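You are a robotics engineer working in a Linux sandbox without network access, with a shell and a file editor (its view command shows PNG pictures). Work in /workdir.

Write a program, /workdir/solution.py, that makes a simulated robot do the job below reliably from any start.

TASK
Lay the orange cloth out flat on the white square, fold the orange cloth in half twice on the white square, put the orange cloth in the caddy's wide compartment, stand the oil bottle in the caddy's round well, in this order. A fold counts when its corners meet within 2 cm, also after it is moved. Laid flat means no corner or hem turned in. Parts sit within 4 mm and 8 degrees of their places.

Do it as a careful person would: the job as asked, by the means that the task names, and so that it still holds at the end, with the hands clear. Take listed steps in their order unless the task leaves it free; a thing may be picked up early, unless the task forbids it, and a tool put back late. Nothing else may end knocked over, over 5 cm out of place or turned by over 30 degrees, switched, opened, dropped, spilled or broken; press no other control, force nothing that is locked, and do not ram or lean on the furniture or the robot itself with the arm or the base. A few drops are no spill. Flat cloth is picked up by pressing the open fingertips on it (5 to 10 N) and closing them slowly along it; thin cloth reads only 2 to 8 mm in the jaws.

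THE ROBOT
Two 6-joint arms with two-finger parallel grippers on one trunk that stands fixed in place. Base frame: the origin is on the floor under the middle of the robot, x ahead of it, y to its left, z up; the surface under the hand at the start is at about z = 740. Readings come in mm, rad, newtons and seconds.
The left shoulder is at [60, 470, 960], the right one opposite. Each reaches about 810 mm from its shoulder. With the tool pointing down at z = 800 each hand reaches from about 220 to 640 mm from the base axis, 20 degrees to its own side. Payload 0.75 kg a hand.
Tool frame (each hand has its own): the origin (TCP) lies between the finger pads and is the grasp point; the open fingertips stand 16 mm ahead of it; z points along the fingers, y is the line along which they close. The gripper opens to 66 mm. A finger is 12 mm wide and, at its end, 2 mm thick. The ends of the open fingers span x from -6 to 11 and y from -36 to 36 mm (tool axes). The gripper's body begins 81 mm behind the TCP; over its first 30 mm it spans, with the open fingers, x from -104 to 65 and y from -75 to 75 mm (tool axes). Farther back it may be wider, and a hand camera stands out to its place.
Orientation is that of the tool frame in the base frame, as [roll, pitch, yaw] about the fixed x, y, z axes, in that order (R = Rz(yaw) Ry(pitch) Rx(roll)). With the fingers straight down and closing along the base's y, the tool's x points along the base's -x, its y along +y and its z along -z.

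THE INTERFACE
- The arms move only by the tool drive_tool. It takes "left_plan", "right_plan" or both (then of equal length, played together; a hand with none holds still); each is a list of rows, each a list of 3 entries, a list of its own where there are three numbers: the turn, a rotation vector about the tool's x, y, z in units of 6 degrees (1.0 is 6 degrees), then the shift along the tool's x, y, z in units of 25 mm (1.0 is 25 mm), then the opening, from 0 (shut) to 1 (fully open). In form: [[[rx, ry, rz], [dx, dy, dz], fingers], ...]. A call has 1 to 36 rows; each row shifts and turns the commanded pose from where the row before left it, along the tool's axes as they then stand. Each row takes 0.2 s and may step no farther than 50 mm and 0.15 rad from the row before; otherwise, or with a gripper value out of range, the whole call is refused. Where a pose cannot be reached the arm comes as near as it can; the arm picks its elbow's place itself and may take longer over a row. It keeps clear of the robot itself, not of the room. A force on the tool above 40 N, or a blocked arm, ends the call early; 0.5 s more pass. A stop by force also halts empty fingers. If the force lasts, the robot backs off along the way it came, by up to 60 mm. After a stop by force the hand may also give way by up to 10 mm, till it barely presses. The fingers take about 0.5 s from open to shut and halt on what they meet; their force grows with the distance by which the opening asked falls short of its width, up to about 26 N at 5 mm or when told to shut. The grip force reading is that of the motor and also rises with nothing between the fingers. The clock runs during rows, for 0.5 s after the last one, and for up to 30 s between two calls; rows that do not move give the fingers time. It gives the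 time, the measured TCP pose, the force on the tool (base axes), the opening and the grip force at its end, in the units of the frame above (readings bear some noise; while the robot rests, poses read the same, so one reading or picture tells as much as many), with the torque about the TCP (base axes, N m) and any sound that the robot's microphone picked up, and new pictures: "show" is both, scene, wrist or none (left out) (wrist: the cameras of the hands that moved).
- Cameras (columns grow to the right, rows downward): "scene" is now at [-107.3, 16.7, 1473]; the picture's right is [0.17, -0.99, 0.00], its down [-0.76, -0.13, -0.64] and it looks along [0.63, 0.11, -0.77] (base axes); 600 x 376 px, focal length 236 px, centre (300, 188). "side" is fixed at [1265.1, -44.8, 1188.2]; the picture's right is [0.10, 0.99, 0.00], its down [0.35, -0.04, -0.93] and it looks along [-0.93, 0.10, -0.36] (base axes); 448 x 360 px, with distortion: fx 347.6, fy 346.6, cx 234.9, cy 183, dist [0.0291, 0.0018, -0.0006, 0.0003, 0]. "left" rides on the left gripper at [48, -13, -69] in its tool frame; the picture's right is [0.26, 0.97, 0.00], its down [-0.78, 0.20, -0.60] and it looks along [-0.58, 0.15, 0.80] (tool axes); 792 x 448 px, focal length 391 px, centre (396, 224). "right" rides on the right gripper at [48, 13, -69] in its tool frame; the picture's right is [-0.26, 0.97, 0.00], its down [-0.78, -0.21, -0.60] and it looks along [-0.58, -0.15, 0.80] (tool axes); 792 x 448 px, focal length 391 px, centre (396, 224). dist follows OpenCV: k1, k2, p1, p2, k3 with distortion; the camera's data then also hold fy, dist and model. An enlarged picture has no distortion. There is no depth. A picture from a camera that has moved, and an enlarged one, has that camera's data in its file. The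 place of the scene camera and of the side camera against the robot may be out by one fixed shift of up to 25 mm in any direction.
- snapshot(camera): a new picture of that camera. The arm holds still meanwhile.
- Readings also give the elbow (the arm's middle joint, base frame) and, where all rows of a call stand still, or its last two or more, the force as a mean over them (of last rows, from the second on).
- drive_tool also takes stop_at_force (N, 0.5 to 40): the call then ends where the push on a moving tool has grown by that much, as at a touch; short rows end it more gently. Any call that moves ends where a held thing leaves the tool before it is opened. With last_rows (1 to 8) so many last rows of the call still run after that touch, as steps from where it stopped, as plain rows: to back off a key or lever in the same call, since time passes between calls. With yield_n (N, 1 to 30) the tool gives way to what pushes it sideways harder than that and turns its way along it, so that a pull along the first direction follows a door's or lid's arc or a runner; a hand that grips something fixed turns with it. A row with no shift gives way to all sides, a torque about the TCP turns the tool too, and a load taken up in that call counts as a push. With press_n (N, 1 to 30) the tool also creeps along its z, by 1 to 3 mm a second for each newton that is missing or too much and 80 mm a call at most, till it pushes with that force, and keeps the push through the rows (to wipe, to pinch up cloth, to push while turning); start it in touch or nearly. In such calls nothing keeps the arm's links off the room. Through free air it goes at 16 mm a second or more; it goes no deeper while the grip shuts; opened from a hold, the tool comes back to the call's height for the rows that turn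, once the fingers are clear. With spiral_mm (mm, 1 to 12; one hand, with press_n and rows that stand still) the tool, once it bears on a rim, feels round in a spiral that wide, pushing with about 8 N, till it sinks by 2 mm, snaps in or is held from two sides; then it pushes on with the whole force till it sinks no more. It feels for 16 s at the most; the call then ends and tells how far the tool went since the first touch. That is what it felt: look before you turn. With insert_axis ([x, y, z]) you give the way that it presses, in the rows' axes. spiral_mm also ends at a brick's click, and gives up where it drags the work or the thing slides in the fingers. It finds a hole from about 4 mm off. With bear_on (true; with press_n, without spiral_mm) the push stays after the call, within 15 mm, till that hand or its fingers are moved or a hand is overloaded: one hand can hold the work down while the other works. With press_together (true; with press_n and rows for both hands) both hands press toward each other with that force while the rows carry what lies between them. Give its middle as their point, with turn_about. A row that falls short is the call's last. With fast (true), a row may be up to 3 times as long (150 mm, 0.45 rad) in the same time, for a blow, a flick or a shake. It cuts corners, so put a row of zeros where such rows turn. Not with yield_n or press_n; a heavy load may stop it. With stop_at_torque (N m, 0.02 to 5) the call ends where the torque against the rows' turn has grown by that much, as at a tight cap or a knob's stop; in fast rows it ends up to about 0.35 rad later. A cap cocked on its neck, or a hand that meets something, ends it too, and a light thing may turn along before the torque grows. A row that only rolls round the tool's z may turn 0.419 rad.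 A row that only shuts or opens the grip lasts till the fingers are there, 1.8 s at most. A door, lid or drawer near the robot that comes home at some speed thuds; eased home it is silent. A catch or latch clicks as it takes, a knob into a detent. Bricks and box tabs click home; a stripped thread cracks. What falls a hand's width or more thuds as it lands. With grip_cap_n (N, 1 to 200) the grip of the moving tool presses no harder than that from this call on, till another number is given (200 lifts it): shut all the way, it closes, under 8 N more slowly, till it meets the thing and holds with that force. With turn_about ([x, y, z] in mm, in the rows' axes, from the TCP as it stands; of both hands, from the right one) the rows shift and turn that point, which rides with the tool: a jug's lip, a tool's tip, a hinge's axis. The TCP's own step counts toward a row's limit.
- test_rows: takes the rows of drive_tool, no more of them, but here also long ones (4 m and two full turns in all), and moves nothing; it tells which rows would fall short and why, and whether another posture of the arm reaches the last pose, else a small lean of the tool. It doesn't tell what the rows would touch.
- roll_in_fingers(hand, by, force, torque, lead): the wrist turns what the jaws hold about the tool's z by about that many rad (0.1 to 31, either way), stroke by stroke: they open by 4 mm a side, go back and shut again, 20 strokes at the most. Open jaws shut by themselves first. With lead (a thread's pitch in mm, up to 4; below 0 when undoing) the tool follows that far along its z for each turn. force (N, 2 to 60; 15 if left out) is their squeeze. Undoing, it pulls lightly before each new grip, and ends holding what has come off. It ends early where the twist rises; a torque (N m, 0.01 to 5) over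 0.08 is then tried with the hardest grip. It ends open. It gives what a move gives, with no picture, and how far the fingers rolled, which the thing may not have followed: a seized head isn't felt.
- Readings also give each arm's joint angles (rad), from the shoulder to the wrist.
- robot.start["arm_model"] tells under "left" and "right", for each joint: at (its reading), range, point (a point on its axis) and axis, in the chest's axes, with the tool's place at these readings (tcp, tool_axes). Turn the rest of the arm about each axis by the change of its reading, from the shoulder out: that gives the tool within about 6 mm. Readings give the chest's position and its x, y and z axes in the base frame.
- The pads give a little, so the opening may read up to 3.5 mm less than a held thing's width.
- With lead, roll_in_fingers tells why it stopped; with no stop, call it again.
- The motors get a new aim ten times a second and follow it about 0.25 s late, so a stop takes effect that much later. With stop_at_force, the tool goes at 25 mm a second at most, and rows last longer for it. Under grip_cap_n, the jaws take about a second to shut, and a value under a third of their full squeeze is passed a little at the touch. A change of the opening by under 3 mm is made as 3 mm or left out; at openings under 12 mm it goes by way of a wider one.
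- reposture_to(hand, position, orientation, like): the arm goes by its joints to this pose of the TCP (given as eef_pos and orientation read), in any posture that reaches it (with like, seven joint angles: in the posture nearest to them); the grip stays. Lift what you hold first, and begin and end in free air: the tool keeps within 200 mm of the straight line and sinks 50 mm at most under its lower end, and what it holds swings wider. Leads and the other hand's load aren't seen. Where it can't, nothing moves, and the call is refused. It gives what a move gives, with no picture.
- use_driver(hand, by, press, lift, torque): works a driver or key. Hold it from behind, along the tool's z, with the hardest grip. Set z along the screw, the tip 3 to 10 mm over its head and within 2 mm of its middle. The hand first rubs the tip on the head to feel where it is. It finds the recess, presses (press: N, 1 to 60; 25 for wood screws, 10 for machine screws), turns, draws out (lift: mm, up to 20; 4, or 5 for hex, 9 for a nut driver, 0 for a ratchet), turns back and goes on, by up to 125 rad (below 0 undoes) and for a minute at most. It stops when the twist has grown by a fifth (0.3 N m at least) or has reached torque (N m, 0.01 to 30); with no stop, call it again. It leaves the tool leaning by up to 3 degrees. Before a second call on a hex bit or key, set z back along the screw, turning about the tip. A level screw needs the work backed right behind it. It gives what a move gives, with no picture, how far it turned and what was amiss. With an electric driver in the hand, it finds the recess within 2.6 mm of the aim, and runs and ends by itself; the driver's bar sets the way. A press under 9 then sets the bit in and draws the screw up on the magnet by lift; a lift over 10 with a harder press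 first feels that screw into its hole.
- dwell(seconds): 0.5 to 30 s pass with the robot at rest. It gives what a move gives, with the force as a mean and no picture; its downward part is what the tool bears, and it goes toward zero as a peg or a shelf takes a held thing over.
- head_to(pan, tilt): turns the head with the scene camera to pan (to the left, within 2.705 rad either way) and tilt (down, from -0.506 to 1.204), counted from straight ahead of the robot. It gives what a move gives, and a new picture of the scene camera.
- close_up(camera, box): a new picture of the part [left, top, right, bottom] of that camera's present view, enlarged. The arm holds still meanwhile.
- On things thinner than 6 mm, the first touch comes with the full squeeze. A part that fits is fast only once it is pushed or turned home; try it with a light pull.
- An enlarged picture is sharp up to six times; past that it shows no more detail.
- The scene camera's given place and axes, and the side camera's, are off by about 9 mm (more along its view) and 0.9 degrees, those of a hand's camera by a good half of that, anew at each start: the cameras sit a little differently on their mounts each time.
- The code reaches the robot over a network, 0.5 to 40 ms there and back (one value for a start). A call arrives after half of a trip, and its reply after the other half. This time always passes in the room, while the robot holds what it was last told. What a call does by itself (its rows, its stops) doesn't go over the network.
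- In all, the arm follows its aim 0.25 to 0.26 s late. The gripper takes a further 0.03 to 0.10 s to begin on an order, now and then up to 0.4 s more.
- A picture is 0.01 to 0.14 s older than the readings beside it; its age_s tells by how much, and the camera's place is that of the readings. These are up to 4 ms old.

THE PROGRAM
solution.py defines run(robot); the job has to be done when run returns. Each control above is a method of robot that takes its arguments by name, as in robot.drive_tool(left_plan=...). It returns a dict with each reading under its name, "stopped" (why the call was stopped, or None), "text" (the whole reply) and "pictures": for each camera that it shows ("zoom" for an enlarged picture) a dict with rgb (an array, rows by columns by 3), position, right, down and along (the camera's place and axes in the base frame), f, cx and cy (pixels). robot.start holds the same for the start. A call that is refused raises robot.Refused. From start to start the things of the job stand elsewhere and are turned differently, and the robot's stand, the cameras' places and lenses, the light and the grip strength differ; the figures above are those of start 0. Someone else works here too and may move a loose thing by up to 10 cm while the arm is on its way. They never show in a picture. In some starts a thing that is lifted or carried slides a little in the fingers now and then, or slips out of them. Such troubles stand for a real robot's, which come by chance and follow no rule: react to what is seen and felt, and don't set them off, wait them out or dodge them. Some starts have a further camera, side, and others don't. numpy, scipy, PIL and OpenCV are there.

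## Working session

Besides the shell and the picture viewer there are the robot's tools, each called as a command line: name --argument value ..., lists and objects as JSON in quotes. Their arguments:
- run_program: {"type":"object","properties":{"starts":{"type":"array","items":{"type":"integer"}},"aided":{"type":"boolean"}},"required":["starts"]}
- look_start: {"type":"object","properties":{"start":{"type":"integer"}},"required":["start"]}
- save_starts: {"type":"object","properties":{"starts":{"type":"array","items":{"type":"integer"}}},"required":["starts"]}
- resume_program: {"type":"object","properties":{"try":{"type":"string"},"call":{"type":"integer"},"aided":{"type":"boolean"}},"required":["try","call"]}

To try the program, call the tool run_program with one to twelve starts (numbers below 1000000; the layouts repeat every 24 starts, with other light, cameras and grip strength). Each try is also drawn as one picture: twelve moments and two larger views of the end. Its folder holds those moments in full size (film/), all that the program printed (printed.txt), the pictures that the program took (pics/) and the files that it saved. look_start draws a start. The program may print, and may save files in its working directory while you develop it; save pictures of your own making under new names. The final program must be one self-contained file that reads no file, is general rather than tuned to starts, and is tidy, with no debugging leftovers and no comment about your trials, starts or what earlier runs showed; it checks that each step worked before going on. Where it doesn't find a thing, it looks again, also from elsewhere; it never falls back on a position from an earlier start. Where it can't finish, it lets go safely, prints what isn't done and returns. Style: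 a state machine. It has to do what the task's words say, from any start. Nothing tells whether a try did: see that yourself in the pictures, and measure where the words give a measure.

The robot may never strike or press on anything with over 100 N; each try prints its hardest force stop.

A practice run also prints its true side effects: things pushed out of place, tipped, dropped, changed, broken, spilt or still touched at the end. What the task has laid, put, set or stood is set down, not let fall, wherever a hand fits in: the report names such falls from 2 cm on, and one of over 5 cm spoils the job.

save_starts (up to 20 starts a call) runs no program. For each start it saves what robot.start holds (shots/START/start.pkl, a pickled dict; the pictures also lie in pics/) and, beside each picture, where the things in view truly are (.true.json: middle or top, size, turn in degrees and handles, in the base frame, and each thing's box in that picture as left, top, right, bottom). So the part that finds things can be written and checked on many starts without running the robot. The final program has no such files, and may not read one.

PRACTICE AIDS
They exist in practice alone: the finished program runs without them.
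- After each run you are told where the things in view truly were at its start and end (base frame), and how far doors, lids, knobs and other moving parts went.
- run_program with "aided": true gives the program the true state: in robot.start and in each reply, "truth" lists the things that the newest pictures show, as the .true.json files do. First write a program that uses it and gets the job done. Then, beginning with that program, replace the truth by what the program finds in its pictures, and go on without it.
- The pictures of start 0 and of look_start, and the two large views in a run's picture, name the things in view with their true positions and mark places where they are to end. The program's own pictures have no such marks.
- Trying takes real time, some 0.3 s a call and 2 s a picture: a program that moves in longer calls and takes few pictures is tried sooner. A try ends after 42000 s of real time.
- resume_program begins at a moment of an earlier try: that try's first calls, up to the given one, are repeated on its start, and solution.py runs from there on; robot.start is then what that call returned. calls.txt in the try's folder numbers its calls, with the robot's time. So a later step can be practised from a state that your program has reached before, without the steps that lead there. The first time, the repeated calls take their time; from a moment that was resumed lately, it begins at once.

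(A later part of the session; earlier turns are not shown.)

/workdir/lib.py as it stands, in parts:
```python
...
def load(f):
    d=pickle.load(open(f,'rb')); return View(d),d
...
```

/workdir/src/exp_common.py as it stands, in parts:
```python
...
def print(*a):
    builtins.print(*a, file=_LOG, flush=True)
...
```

```bash
cd /workdir && cat zq.py | head -60; cat an123.py; python3 zq.py 074
```

```text
# zq.py RUN: for an unaided run, the last flat / strip / quarter pictures, rectified crops
import sys,glob,cv2,numpy as np,json,re
rows=[]
for D in sorted(glob.glob(f'/workdir/runs/{sys.argv[1]}_start*/'),key=lambda d:int(d.split('start')[1][:-1])):
    if len(sys.argv)>2 and D.split('start')[1][:-1] not in sys.argv[2:]: continue
    fs=sorted(glob.glob(D+'pics/*_zoom.png')); ns=[int(f[-12:-9]) for f in fs]; seq=[]
    for f,n in zip(fs,ns):
        if not(n-1 in ns and n-2 not in ns): continue
        c=json.load(open(f[:-3]+'json')); im=cv2.imread(f); l=np.log(im.astype(float)+6); m=((l[...,2]-l[...,0])>.75)&(im[...,2]>110)
        m=cv2.morphologyEx(m.astype(np.uint8),cv2.MORPH_OPEN,np.ones((5,5))); k,lab,st,ce=cv2.connectedComponentsWithStats(m)
        if k<2: continue
        j=1+np.argmax(st[1:,4]); v,u=np.nonzero(lab==j); g=lambda k:np.array(c[k]); d=g('along')+np.outer((u-c['cx'])/c['f'],g('right'))+np.outer((v-c['cy'])/c['f'],g('down'))
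        P=(g('position')+d*((742-g('position')[2])/d[:,2:]))[:,:2]; sz=np.ptp(P,axis=0); seq.append((n,im,c,(P.min(0)+P.max(0))/2,sz))
    q=[i for i in range(1,len(seq)) if seq[i][4].max()<215 and seq[i-1][4][1]>230 and seq[i-1][4][0]<200 and i>1 and seq[i-2][4].min()>270]
    if not q: continue
    i=q[-1]; row=[]
    for (n,im,c,M,sz),R in zip([seq[i-2],seq[i-1],seq[i],seq[min(i+1,len(seq)-1)]],(185,185,110,110)):
        a=np.linspace(R,-R,300); X,Y=np.meshgrid(a+M[0],a+M[1],indexing='ij'); g=lambda k:np.array(c[k]); d=np.stack([X,Y,X*0+742],-1)-g('position')
        u=c['cx']+c['f']*(d@g('right'))/(d@g('along')); v=c['cy']+c['f']*(d@g('down'))/(d@g('along'))
        r=cv2.remap(im,u.astype(np.float32),v.astype(np.float32),cv2.INTER_LINEAR); cv2.putText(r,D.split('start')[1][:-1]+':%d'%n,(4,16),0,.55,(255,0,0),2); row.append(r)
    rows.append(np.hstack([row[0],row[1],row[3]]))
if len(rows)%2: rows.append(rows[0]*0)
cv2.imwrite('/workdir/pics/m.png',np.vstack([np.hstack(rows[i:i+2]) for i in range(0,len(rows),2)]))
# for unaided runs: strip, quarter (rectified) and wrist close-up of every fold
import sys,glob,cv2,numpy as np,json
def rect(f,R=105,n=230,M=None):
    c=json.load(open(f[:-3]+'json')); im=cv2.imread(f); g=lambda k:np.array(c[k])
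    l=np.log(im.astype(float)+6); m=((l[...,2]-l[...,0])>.75)&(im[...,2]>100)
    m=cv2.morphologyEx(m.astype(np.uint8),cv2.MORPH_OPEN,np.ones((5,5))); k,lab,st,ce=cv2.connectedComponentsWithStats(m)
    j=1+np.argmax(st[1:,4]); u,v=ce[j]; d=g('along')+(u-c['cx'])/c['f']*g('right')+(v-c['cy'])/c['f']*g('down'); M=(g('position')+d*(742-g('position')[2])/d[2])[:2]
    a=np.linspace(R,-R,n); X,Y=np.meshgrid(a+M[0],a+M[1],indexing='ij'); d=np.stack([X,Y,X*0+742],-1)-g('position')
    return cv2.remap(im,(c['cx']+c['f']*(d@g('right'))/(d@g('along'))).astype(np.float32),(c['cy']+c['f']*(d@g('down'))/(d@g('along'))).astype(np.float32),cv2.INTER_LINEAR)
rows=[]
for t in sys.argv[1:]:
    D=f'runs/{t}/pics/'; fs=sorted(glob.glob(D+'*_zoom.png')); ns=[int(f[-12:-9]) for f in fs]
    cs=[json.load(open(f[:-3]+'json')) for f in fs]
    fine=[f for f,n,c in zip(fs,ns,cs) if n-1 in ns and c['position'][2]>1200 and n+1 not in ns]
    for f,n,c in zip(fs,ns,cs):
        if c['position'][2]<920 and c['along'][2]<-.5 and glob.glob(D+'%03d_right.png'%(n-1)):
            b=[x for x in fine if int(x[-12:-9])<n][-4:]
            r=np.hstack([cv2.resize(cv2.imread(b[0]),(367,230),interpolation=cv2.INTER_AREA)[:,40:-40],cv2.resize(cv2.imread(b[1]),(367,230),interpolation=cv2.INTER_AREA)[:,40:-40],rect(b[3]),cv2.resize(cv2.imread(f),(407,230),interpolation=cv2.INTER_AREA)[:,170:]])
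            cv2.putText(r,t[9:]+':%d'%n,(4,16),0,.55,(255,0,0),2); rows.append(r)
if len(rows)%2: rows.append(rows[0]*0)
cv2.imwrite('pics/m.png',np.vstack([np.hstack(rows[i:i+2]) for i in range(0,len(rows),2)]))
```

View /workdir/pics/m.png

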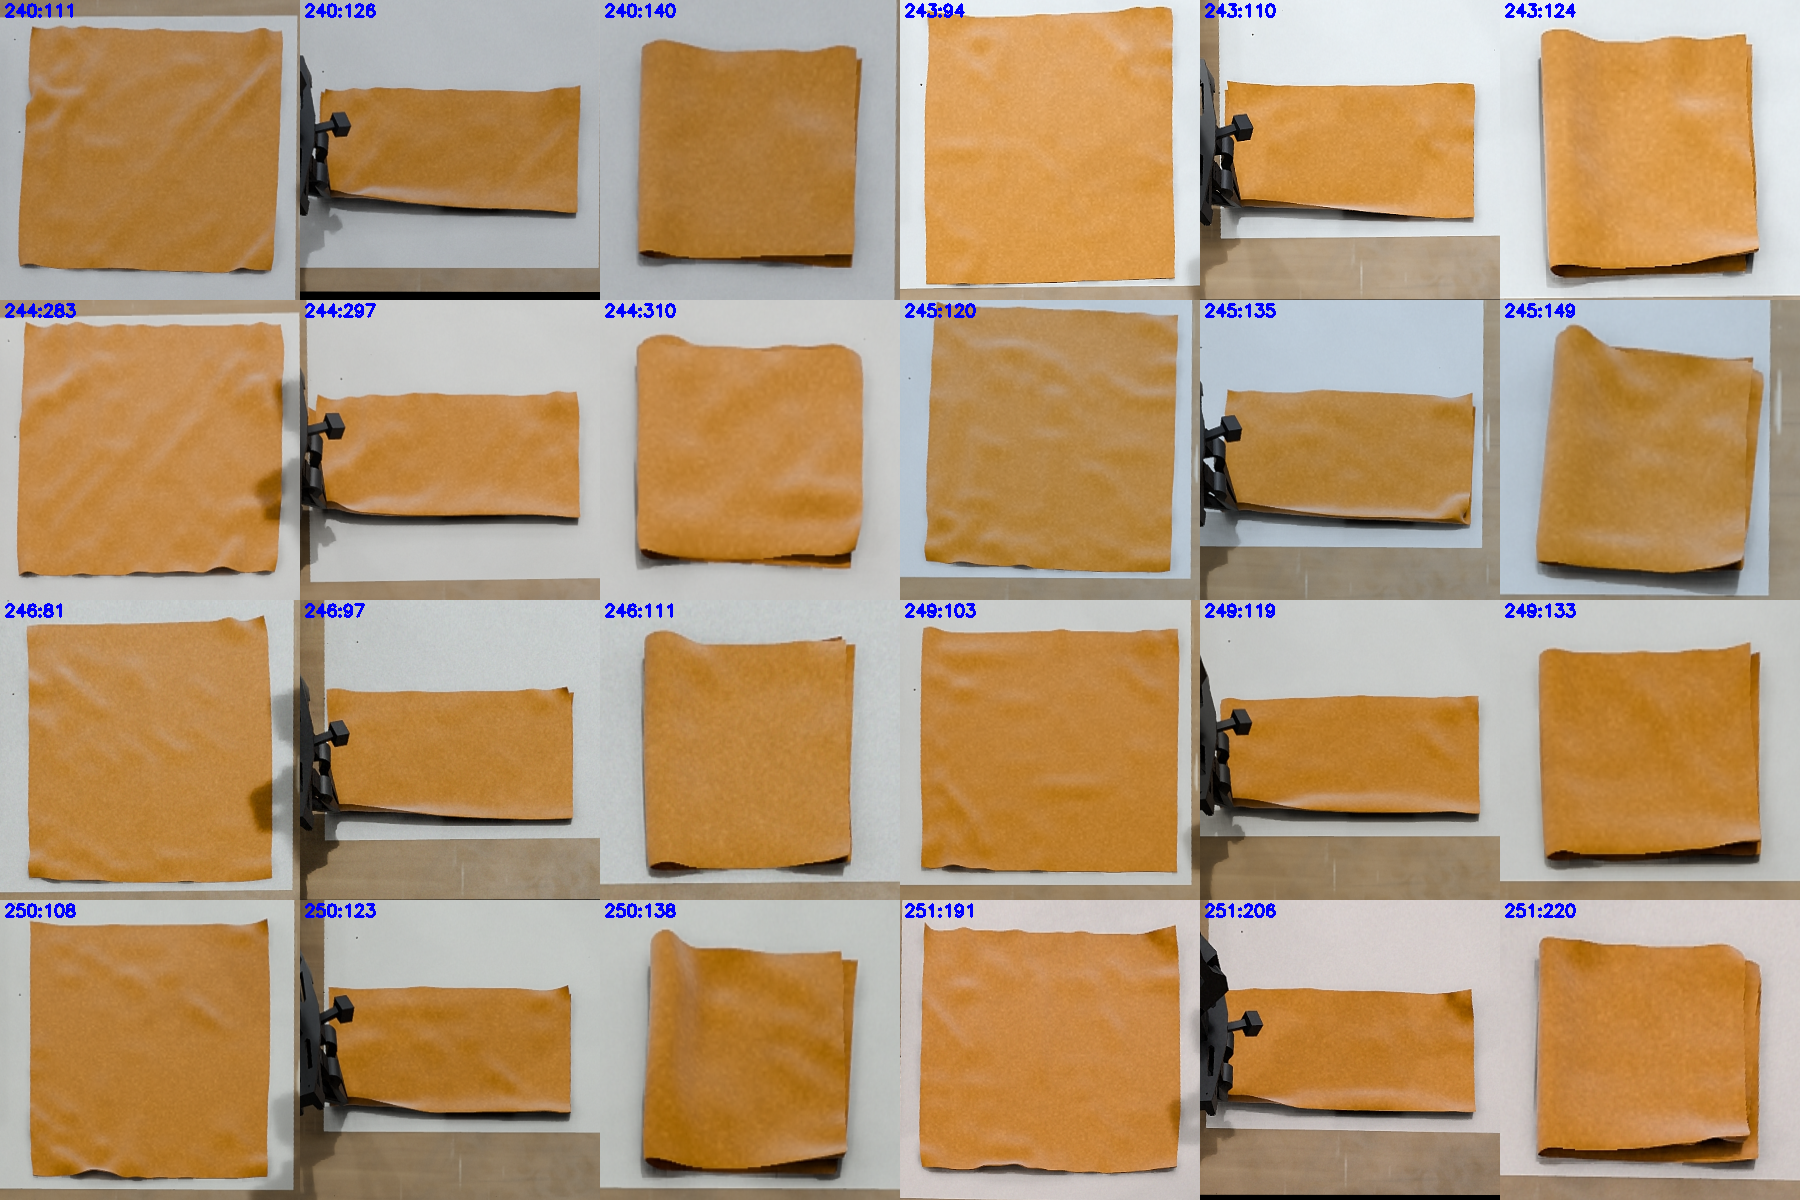

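```bash
cd /workdir && python3 an123.py 074_start241 074_start242 074_start244 074_start247 074_start248 074_start251 && cp pics/m.png pics/m1.png
```

```text
(no output)
```

View /workdir/pics/m1.png

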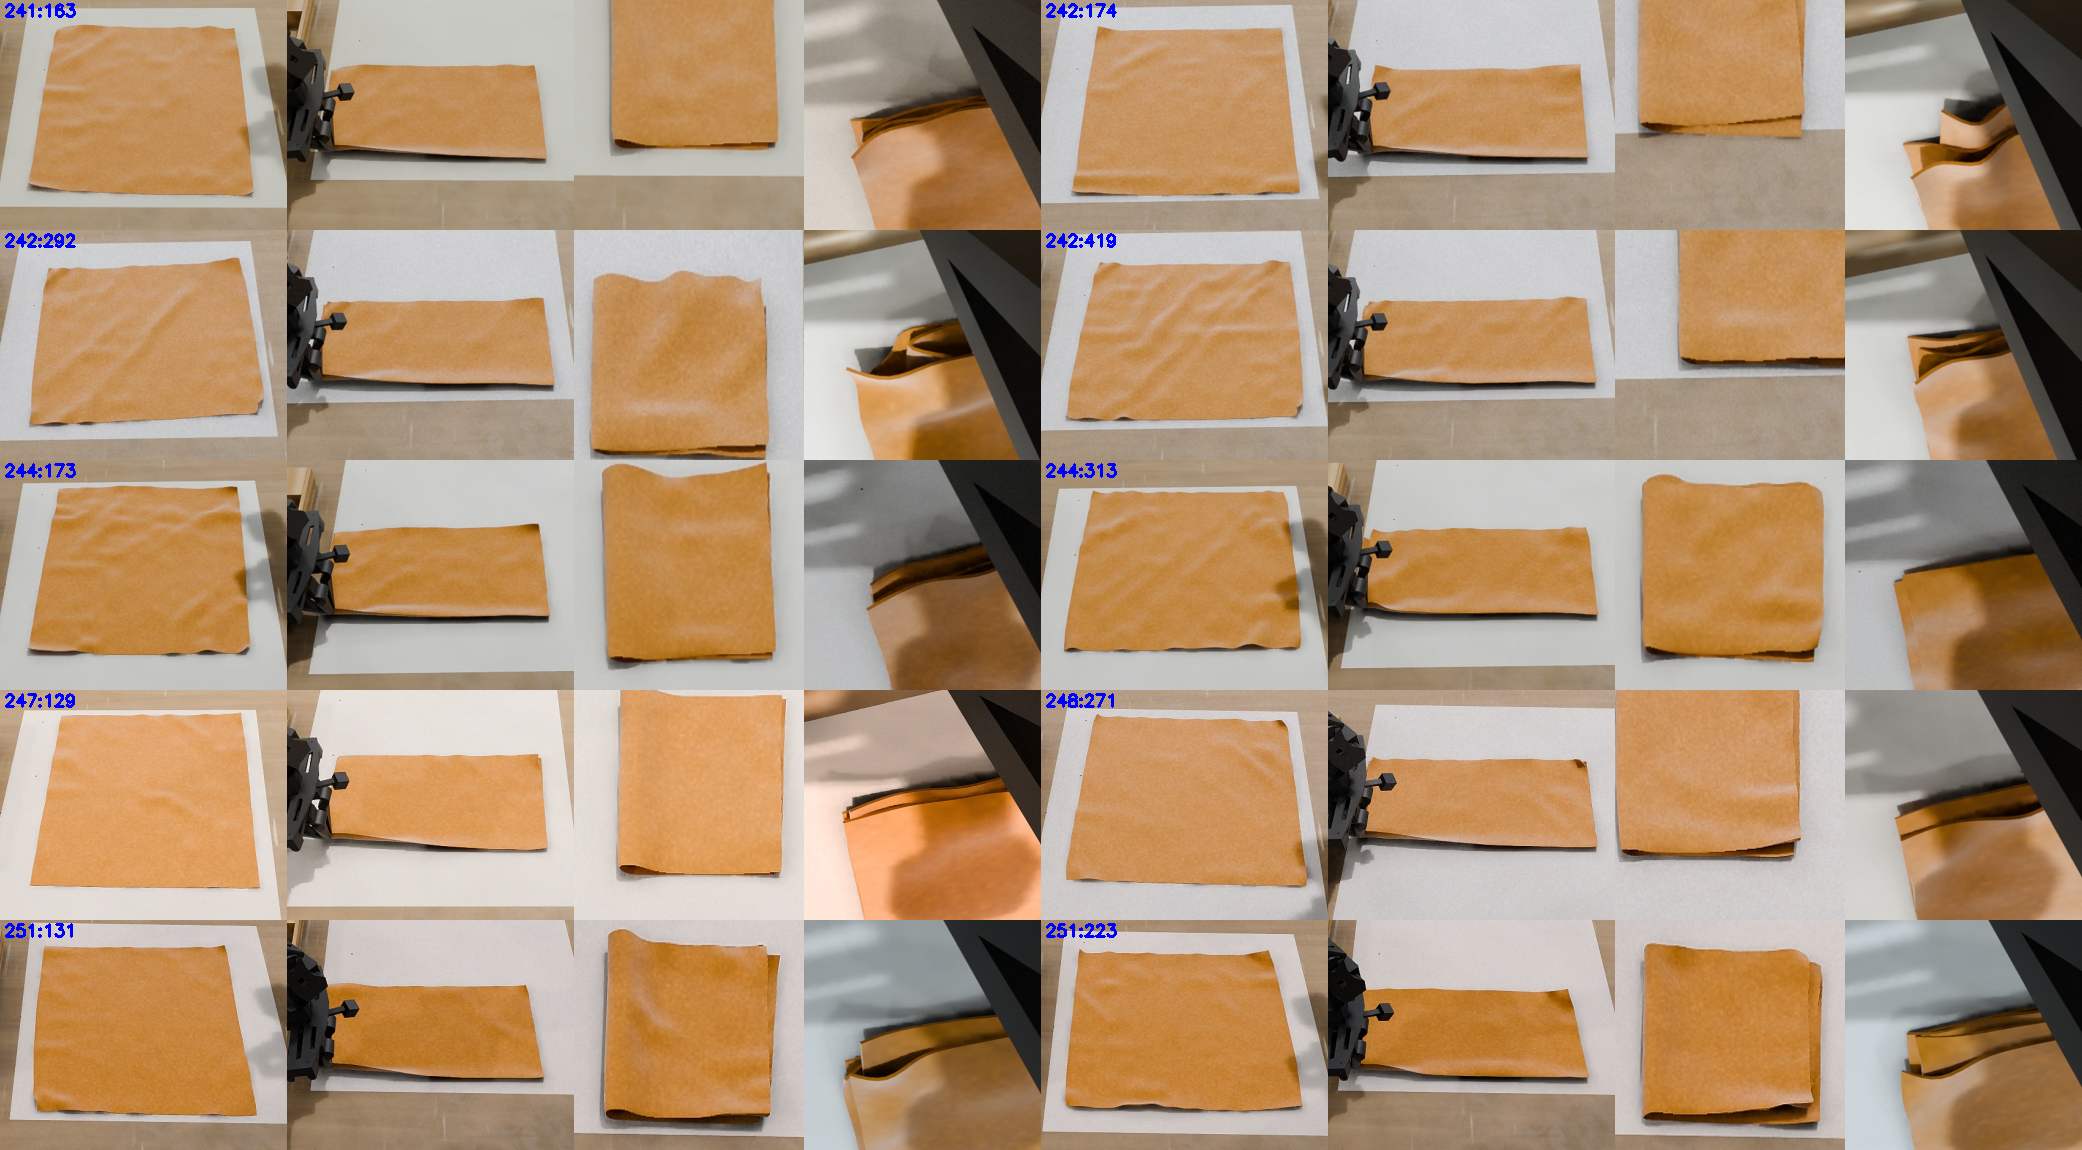

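```bash
cd /workdir && ls runs/074_start242/pics | awk -F_ '$1>360' | tr '\n' ' '; echo; ls runs/074_start244/pics | awk -F_ '$1>140 && $1<230' | tr '\n' ' '; echo; cat zz.py; python3 zz.py 074_start244 130 400 7 280; cp pics/m.png pics/m2.png
```

```text
365_zoom.json 365_zoom.png 366_zoom.json 366_zoom.png 377_zoom.json 377_zoom.png 378_zoom.json 378_zoom.png 388_zoom.json 388_zoom.png 389_zoom.json 389_zoom.png 402_zoom.json 402_zoom.png 403_zoom.json 403_zoom.png 407_zoom.json 407_zoom.png 408_zoom.json 408_zoom.png 415_zoom.json 415_zoom.png 416_zoom.json 416_zoom.png 418_right.json 418_right.png 419_zoom.json 419_zoom.png 421_zoom.json 421_zoom.png 432_zoom.json 432_zoom.png 433_zoom.json 433_zoom.png 435_left.json 435_left.png 436_zoom.json 436_zoom.png 438_zoom.json 438_zoom.png 440_left.json 440_left.png 442_left.json 442_left.png 444_left.json 444_left.png 446_left.json 446_left.png 447_zoom.json 447_zoom.png 449_left.json 449_left.png 451_left.json 451_left.png 460_zoom.json 460_zoom.png 
141_zoom.json 141_zoom.png 154_zoom.json 154_zoom.png 155_zoom.json 155_zoom.png 161_zoom.json 161_zoom.png 162_zoom.json 162_zoom.png 168_zoom.json 168_zoom.png 169_zoom.json 169_zoom.png 172_right.json 172_right.png 173_zoom.json 173_zoom.png 175_zoom.json 175_zoom.png 176_zoom.json 176_zoom.png 188_zoom.json 188_zoom.png 189_zoom.json 189_zoom.png 193_zoom.json 193_zoom.png 194_zoom.json 194_zoom.png 203_zoom.json 203_zoom.png 204_zoom.json 204_zoom.png 207_zoom.json 207_zoom.png 208_zoom.json 208_zoom.png 217_zoom.json 217_zoom.png 218_zoom.json 218_zoom.png 221_zoom.json 221_zoom.png 222_zoom.json 222_zoom.png 
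# zz.py RUN_START first last [cols W]: montage of an unaided run's zoom pictures
import sys,glob,cv2,numpy as np,json
D=f'/workdir/runs/{sys.argv[1]}/pics/'; a,b=int(sys.argv[2]),int(sys.argv[3]); cols=int(sys.argv[4]) if len(sys.argv)>4 else 5; W=int(sys.argv[5]) if len(sys.argv)>5 else 360
fs=sorted(glob.glob(D+'*_zoom.png')); ns=[int(f[-12:-9]) for f in fs]; ims=[]
for f,n in zip(fs,ns):
    if a<=n<=b and (n-1 in ns) and (n-2 not in ns or n-3 in ns):
        im=cv2.imread(f); im=cv2.resize(im,(W,W*376//600),interpolation=cv2.INTER_AREA); cv2.putText(im,str(n),(4,16),0,.55,(255,0,0),2); ims.append(im)
while len(ims)%cols: ims.append(ims[0]*0)
cv2.imwrite('/workdir/pics/m.png',np.vstack([np.hstack(ims[i:i+cols]) for i in range(0,len(ims),cols)]))
```

View /workdir/pics/m2.png

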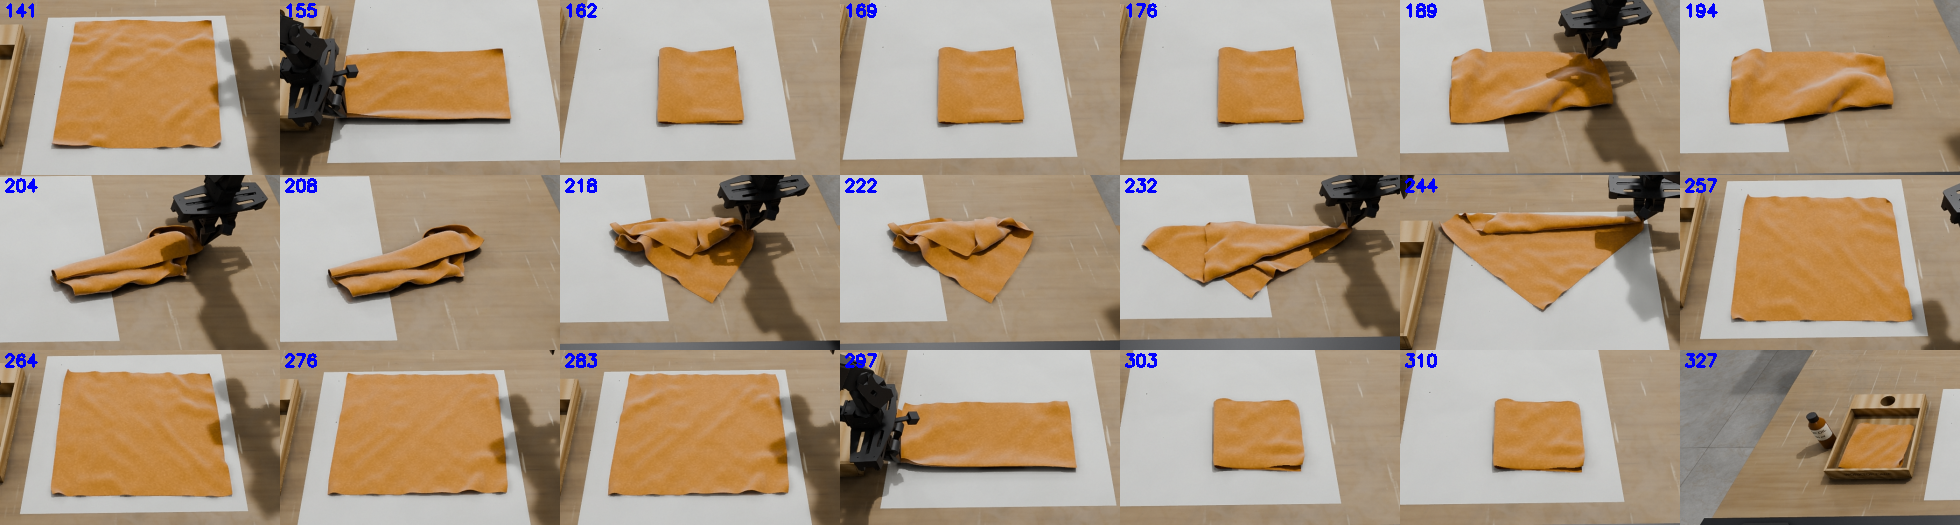

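```bash
cd /workdir && python3 - <<'E'
import cv2,numpy as np
D='runs/074_start242/pics/'
ims=[cv2.imread(D+'%03d_zoom.png'%n) for n in (366,378,389,403,408,416)]
print([i.shape for i in ims])
for i,n in zip(ims,(366,378,389,403,408,416)): cv2.putText(i,str(n),(4,20),0,.7,(255,0,0),2)
cv2.imwrite('pics/m3.png',np.vstack([np.hstack(ims[:3]),np.hstack(ims[3:])]))
E
python3 zz.py 074_start248 0 600 7 280; cp pics/m.png pics/m4.png
```

```text
[(376, 600, 3), (376, 600, 3), (376, 600, 3), (376, 600, 3), (376, 600, 3), (376, 600, 3)]
```

View /workdir/pics/m3.png

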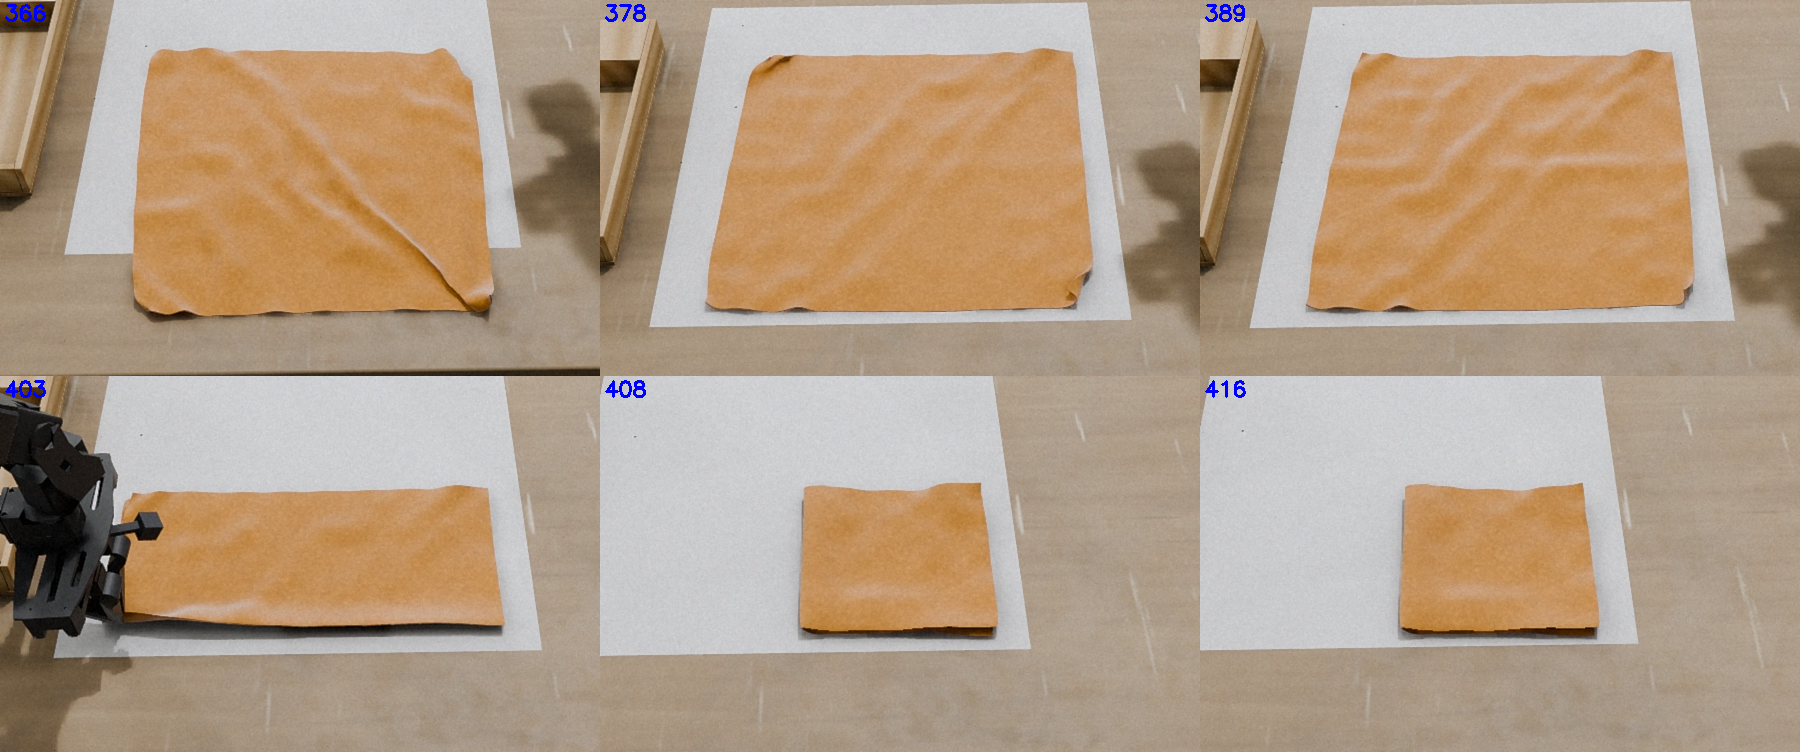

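View /workdir/pics/m4.png

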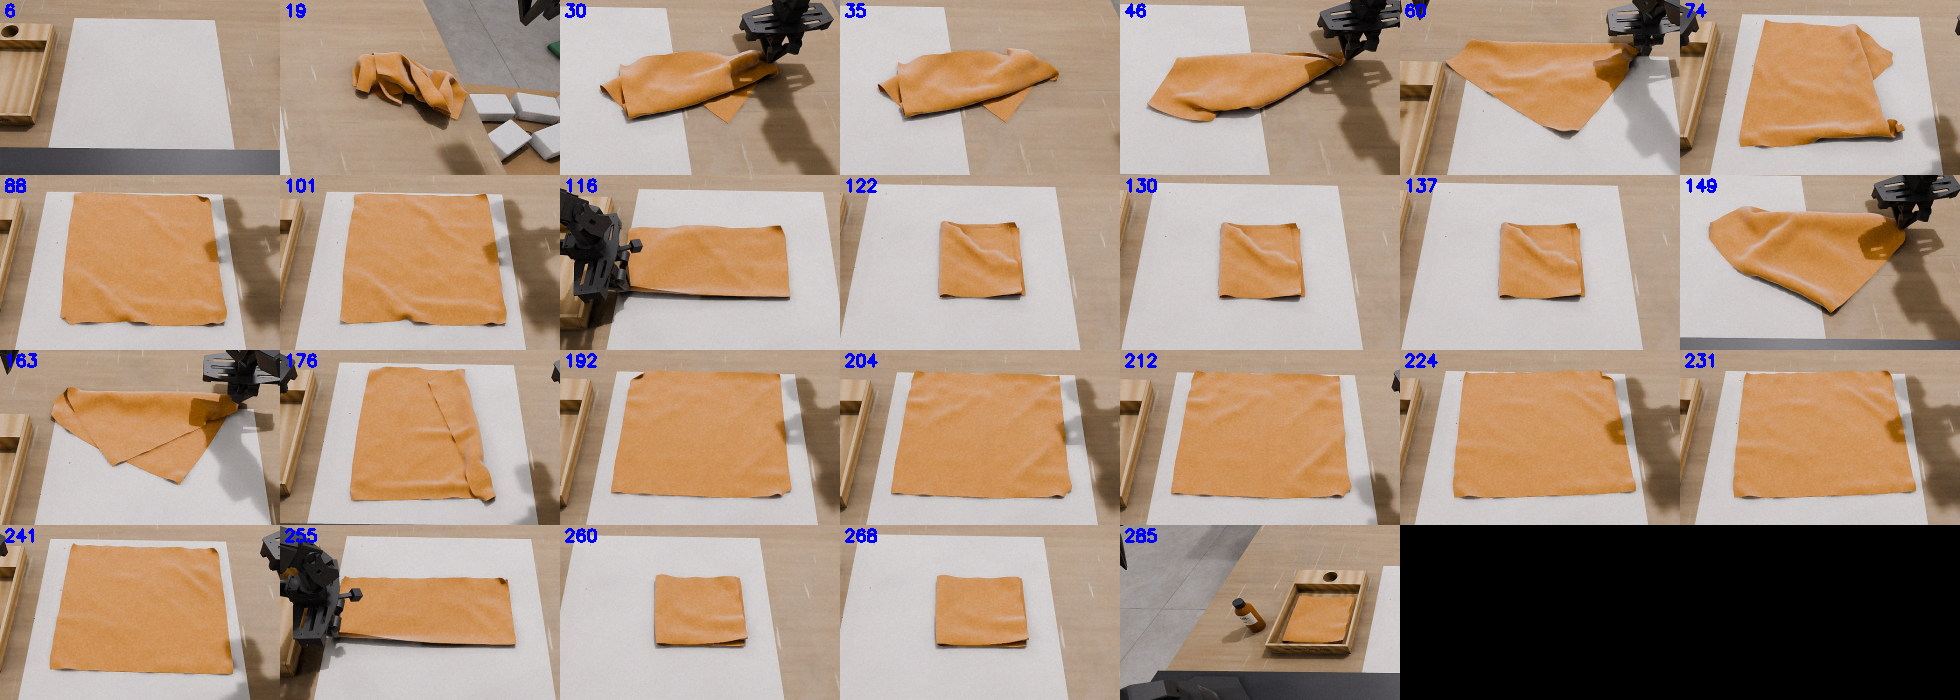

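```bash
cd /workdir && python3 - <<'E'
import cv2,numpy as np,json
def rect(f,M,R,n=400):
    c=json.load(open(f[:-3]+'json')); im=cv2.imread(f); g=lambda k:np.array(c[k])
    a=np.linspace(R,-R,n); X,Y=np.meshgrid(a+M[0],a+M[1],indexing='ij'); d=np.stack([X,Y,X*0+742],-1)-g('position')
    return cv2.remap(im,(c['cx']+c['f']*(d@g('right'))/(d@g('along'))).astype(np.float32),(c['cy']+c['f']*(d@g('down'))/(d@g('along'))).astype(np.float32),cv2.INTER_CUBIC)
def at(f,u,v):
    c=json.load(open(f[:-3]+'json')); g=lambda k:np.array(c[k]); d=g('along')+(u-c['cx'])/c['f']*g('right')+(v-c['cy'])/c['f']*g('down'); return (g('position')+d*(742-g('position')[2])/d[2])[:2]
out=[]
for f,u,v in (('runs/074_start242/pics/389_zoom.png',480,290),('runs/074_start242/pics/403_zoom.png',480,120),('runs/074_start248/pics/241_zoom.png',460,60),('runs/074_start248/pics/255_zoom.png',480,120)):
    r=rect(f,at(f,u,v),40); cv2.line(r,(10,390),(60,390),(255,0,0),2); cv2.putText(r,f[14:17]+':'+f[-12:-9]+'  bar 10 mm',(4,20),0,.6,(255,0,0),2); out.append(r)
cv2.imwrite('pics/m5.png',np.hstack(out))
E
```

```text
(no output)
```

View /workdir/pics/m5.png

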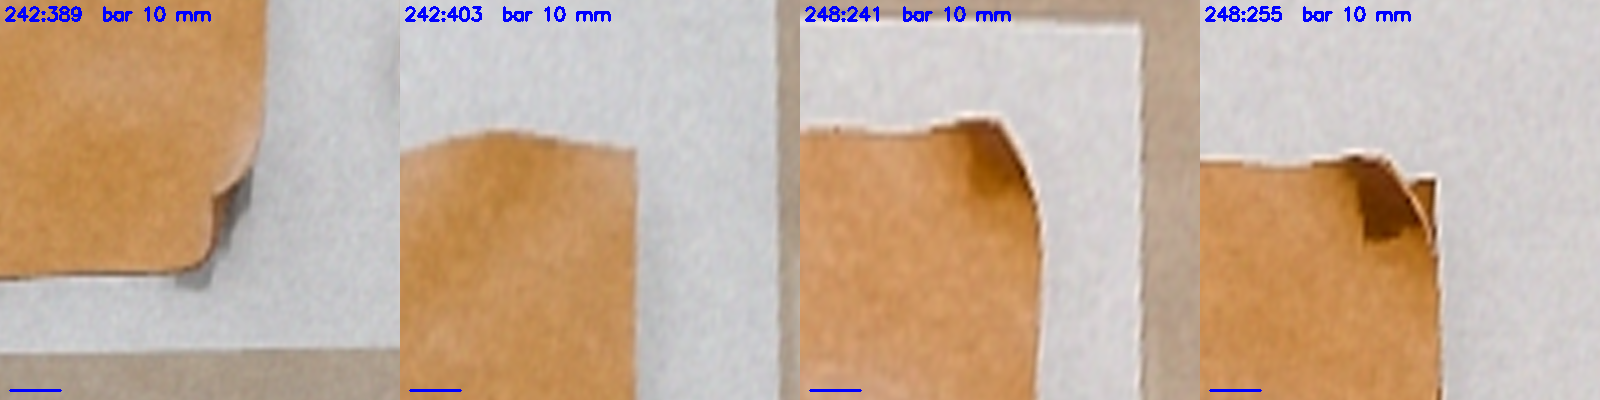

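```bash
cd /workdir && sed -n 1,140p solution.py
```

```text
"""Lay a cloth flat, fold it twice, put it in a caddy and stand a bottle in the caddy's well.

Lengths are in mm and angles in rad, in the base frame. A pose is (tip, axes): the point between
the fingertips and the tool's axes as columns.
"""
import collections
import copy
import itertools
import re

import cv2
import numpy as np
from scipy import ndimage, optimize
from scipy.spatial.transform import Rotation

HANDS = ("left", "right")
SIDE = {"left": 1.0, "right": -1.0}
OTHER = {"left": "right", "right": "left"}
SHOULDER = {hand: np.array([60.0, 470.0 * SIDE[hand], 960.0]) for hand in HANDS}
UPPER_ARM, FOREARM, WRIST_TO_TIP, TCP_TO_TIP = 305.9, 300.0, 216.0, 16.0
WRIST_REACH, TIP_REACH = 586.0, 772.0
LOWEST_ELBOW = (302.0, 47.0)
FRICTION = np.array([1.5, 3.3, 5.9, 3.2, 2.8, 3.1]) / 1000
LOADED_FRICTION = np.array([0.0, 9.7, 0.0, 0.0, 0.0, 0.0]) / 1000
SAG = np.array([0.0, 20.2, 12.9, 0.0, 0.0, 0.0]) / 1000
COMPLIANCE = np.array([0.0, 2.2, 3.0, 0.0, 12.0, 0.0]) / 1e6  # rad per N mm
REVERSAL = np.array([1.0, 3.0, 3.0, 3.0, 3.0, 3.0]) / 1000
FULL_OPEN = 66.0
FINGER_CORNERS = np.array([[8.3, -33.8, 0.0], [8.3, 33.8, 0.0]])
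STAND_FRONT, STAND_TOP = 208.0, 833.0
UP = np.array([0.0, 0.0, 1.0])

TABLE = 740.0
TABLE_FRONT, TABLE_RIGHT = 300.0, 550.0  # from the middle of the white square
SQUARE = 380.0
CLOTH = 300.0
CADDY_TOP, CADDY_FLOOR = TABLE + 40.0, TABLE + 6.0
COMPARTMENT = np.array([196.0, 190.0])
STOWED_CORNER = np.array([72.0, -66.0])  # where the folded cloth's corners come to lie, from the compartment's middle
WELL, WELL_TO_COMPARTMENT = 41.5, 126.5
BOTTLE, BOTTLE_HEIGHT, CAP, CAP_HEIGHT = 40.0, 114.0, 23.5, 16.0


# ---------------------------------------------------------------- geometry

def norm(v):
    return float(np.linalg.norm(v))


def unit(v):
    return np.asarray(v, float) / (norm(v) + 1e-12)


def heading(angle):
    return np.array([np.cos(angle), np.sin(angle)])


def bearing(v):
    return float(np.arctan2(v[1], v[0]))


def wrapped(angle, period=2 * np.pi):
    return (angle + period / 2) % period - period / 2


def cross2(a, b):
    return a[..., 0] * b[..., 1] - a[..., 1] * b[..., 0]


def turned(points, angle):
    c, s = np.cos(angle), np.sin(angle)
    return np.asarray(points, float) @ np.array([[c, s], [-s, c]])


def raised(points, z):
    points = np.asarray(points, float)[..., :2]
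    return np.concatenate([points, np.full_like(points[..., :1], z)], -1)


def rectangle(middle, size, yaw=0.0):
    return middle[:2] + turned(np.array([[-0.5, -0.5], [0.5, -0.5], [0.5, 0.5], [-0.5, 0.5]]) * size, yaw)


def spin(vector):
    return cv2.Rodrigues(np.asarray(vector, float))[0]


def attitude(yaw=0.0, tilt=0.0):
    """Tool axes with the fingers down, leaning by tilt toward the heading yaw; the jaws close level."""
    return spin(UP * yaw) @ spin([0.0, -tilt, 0.0]) @ np.diag([-1.0, 1.0, -1.0])


# ---------------------------------------------------------------- the arms

def radial(hand, point):
    return bearing(np.asarray(point)[:2] - SHOULDER[hand][:2])


def extension(hand, tip, axes):
    """How far the arm is stretched; low poses count for more, since the elbow stays above the shoulder."""
    wrist = tip - WRIST_TO_TIP * axes[:, 2] - SHOULDER[hand]
    from_elbow = np.hypot(max(norm(wrist[:2]) - LOWEST_ELBOW[0], 0.0), min(wrist[2] - LOWEST_ELBOW[1], 0.0))
    return max(norm(wrist), WRIST_REACH + from_elbow - (FOREARM - 8.0))


def joint_lines(hand, tip, axes):
    """A point on each joint's axis, and the axis, with the elbow up."""
    shoulder, wrist = SHOULDER[hand], tip - WRIST_TO_TIP * axes[:, 2]
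    along, length = unit(wrist - shoulder), norm(wrist - shoulder)
    across = unit(np.cross(UP, along))
    foot = (UPPER_ARM ** 2 - FOREARM ** 2 + length ** 2) / (2 * length)
    elbow = shoulder + foot * along + np.sqrt(max(UPPER_ARM ** 2 - foot ** 2, 0.0)) * np.cross(along, across)
    forearm = unit(wrist - elbow)
    return ([shoulder, shoulder, elbow, wrist, wrist, wrist],
            [UP, across, across, forearm, unit(np.cross(forearm, axes[:, 2])), axes[:, 2]])


def wrist_bend(hand, tip, axes):
    """How far the tool is bent from the forearm's line, below zero if upward; at zero the wrist locks."""
    _, lines = joint_lines(hand, tip, axes)
    normal = np.cross(lines[3], axes[:, 2])
    return float(np.sign(normal @ lines[1]) * np.arctan2(norm(normal), lines[3] @ axes[:, 2]))


def wrist_roll(hand, tip, axes):
    """The angle of the last joint, which can't pass half a turn."""
    bend = joint_lines(hand, tip, axes)[1][4]
    return float(np.arctan2(np.cross(axes[:, 1], bend) @ axes[:, 2], bend @ axes[:, 1]))


def swing_and_twist(hand, before, after, go_round):
    """The swing of the tool's z and the twist about it from one pose to another.

    Where the wrist's stop is in the way, the twist goes the long way round, or else ends before the stop.
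    """
    normal = np.cross(before[1][:, 2], after[1][:, 2])
    swing = unit(normal) * np.arctan2(norm(normal), before[1][:, 2] @ after[1][:, 2])
    swung = spin(swing) @ before[1]
    twist = bearing(swung.T @ after[1][:, 0])
    roll = wrist_roll(hand, *before)
```

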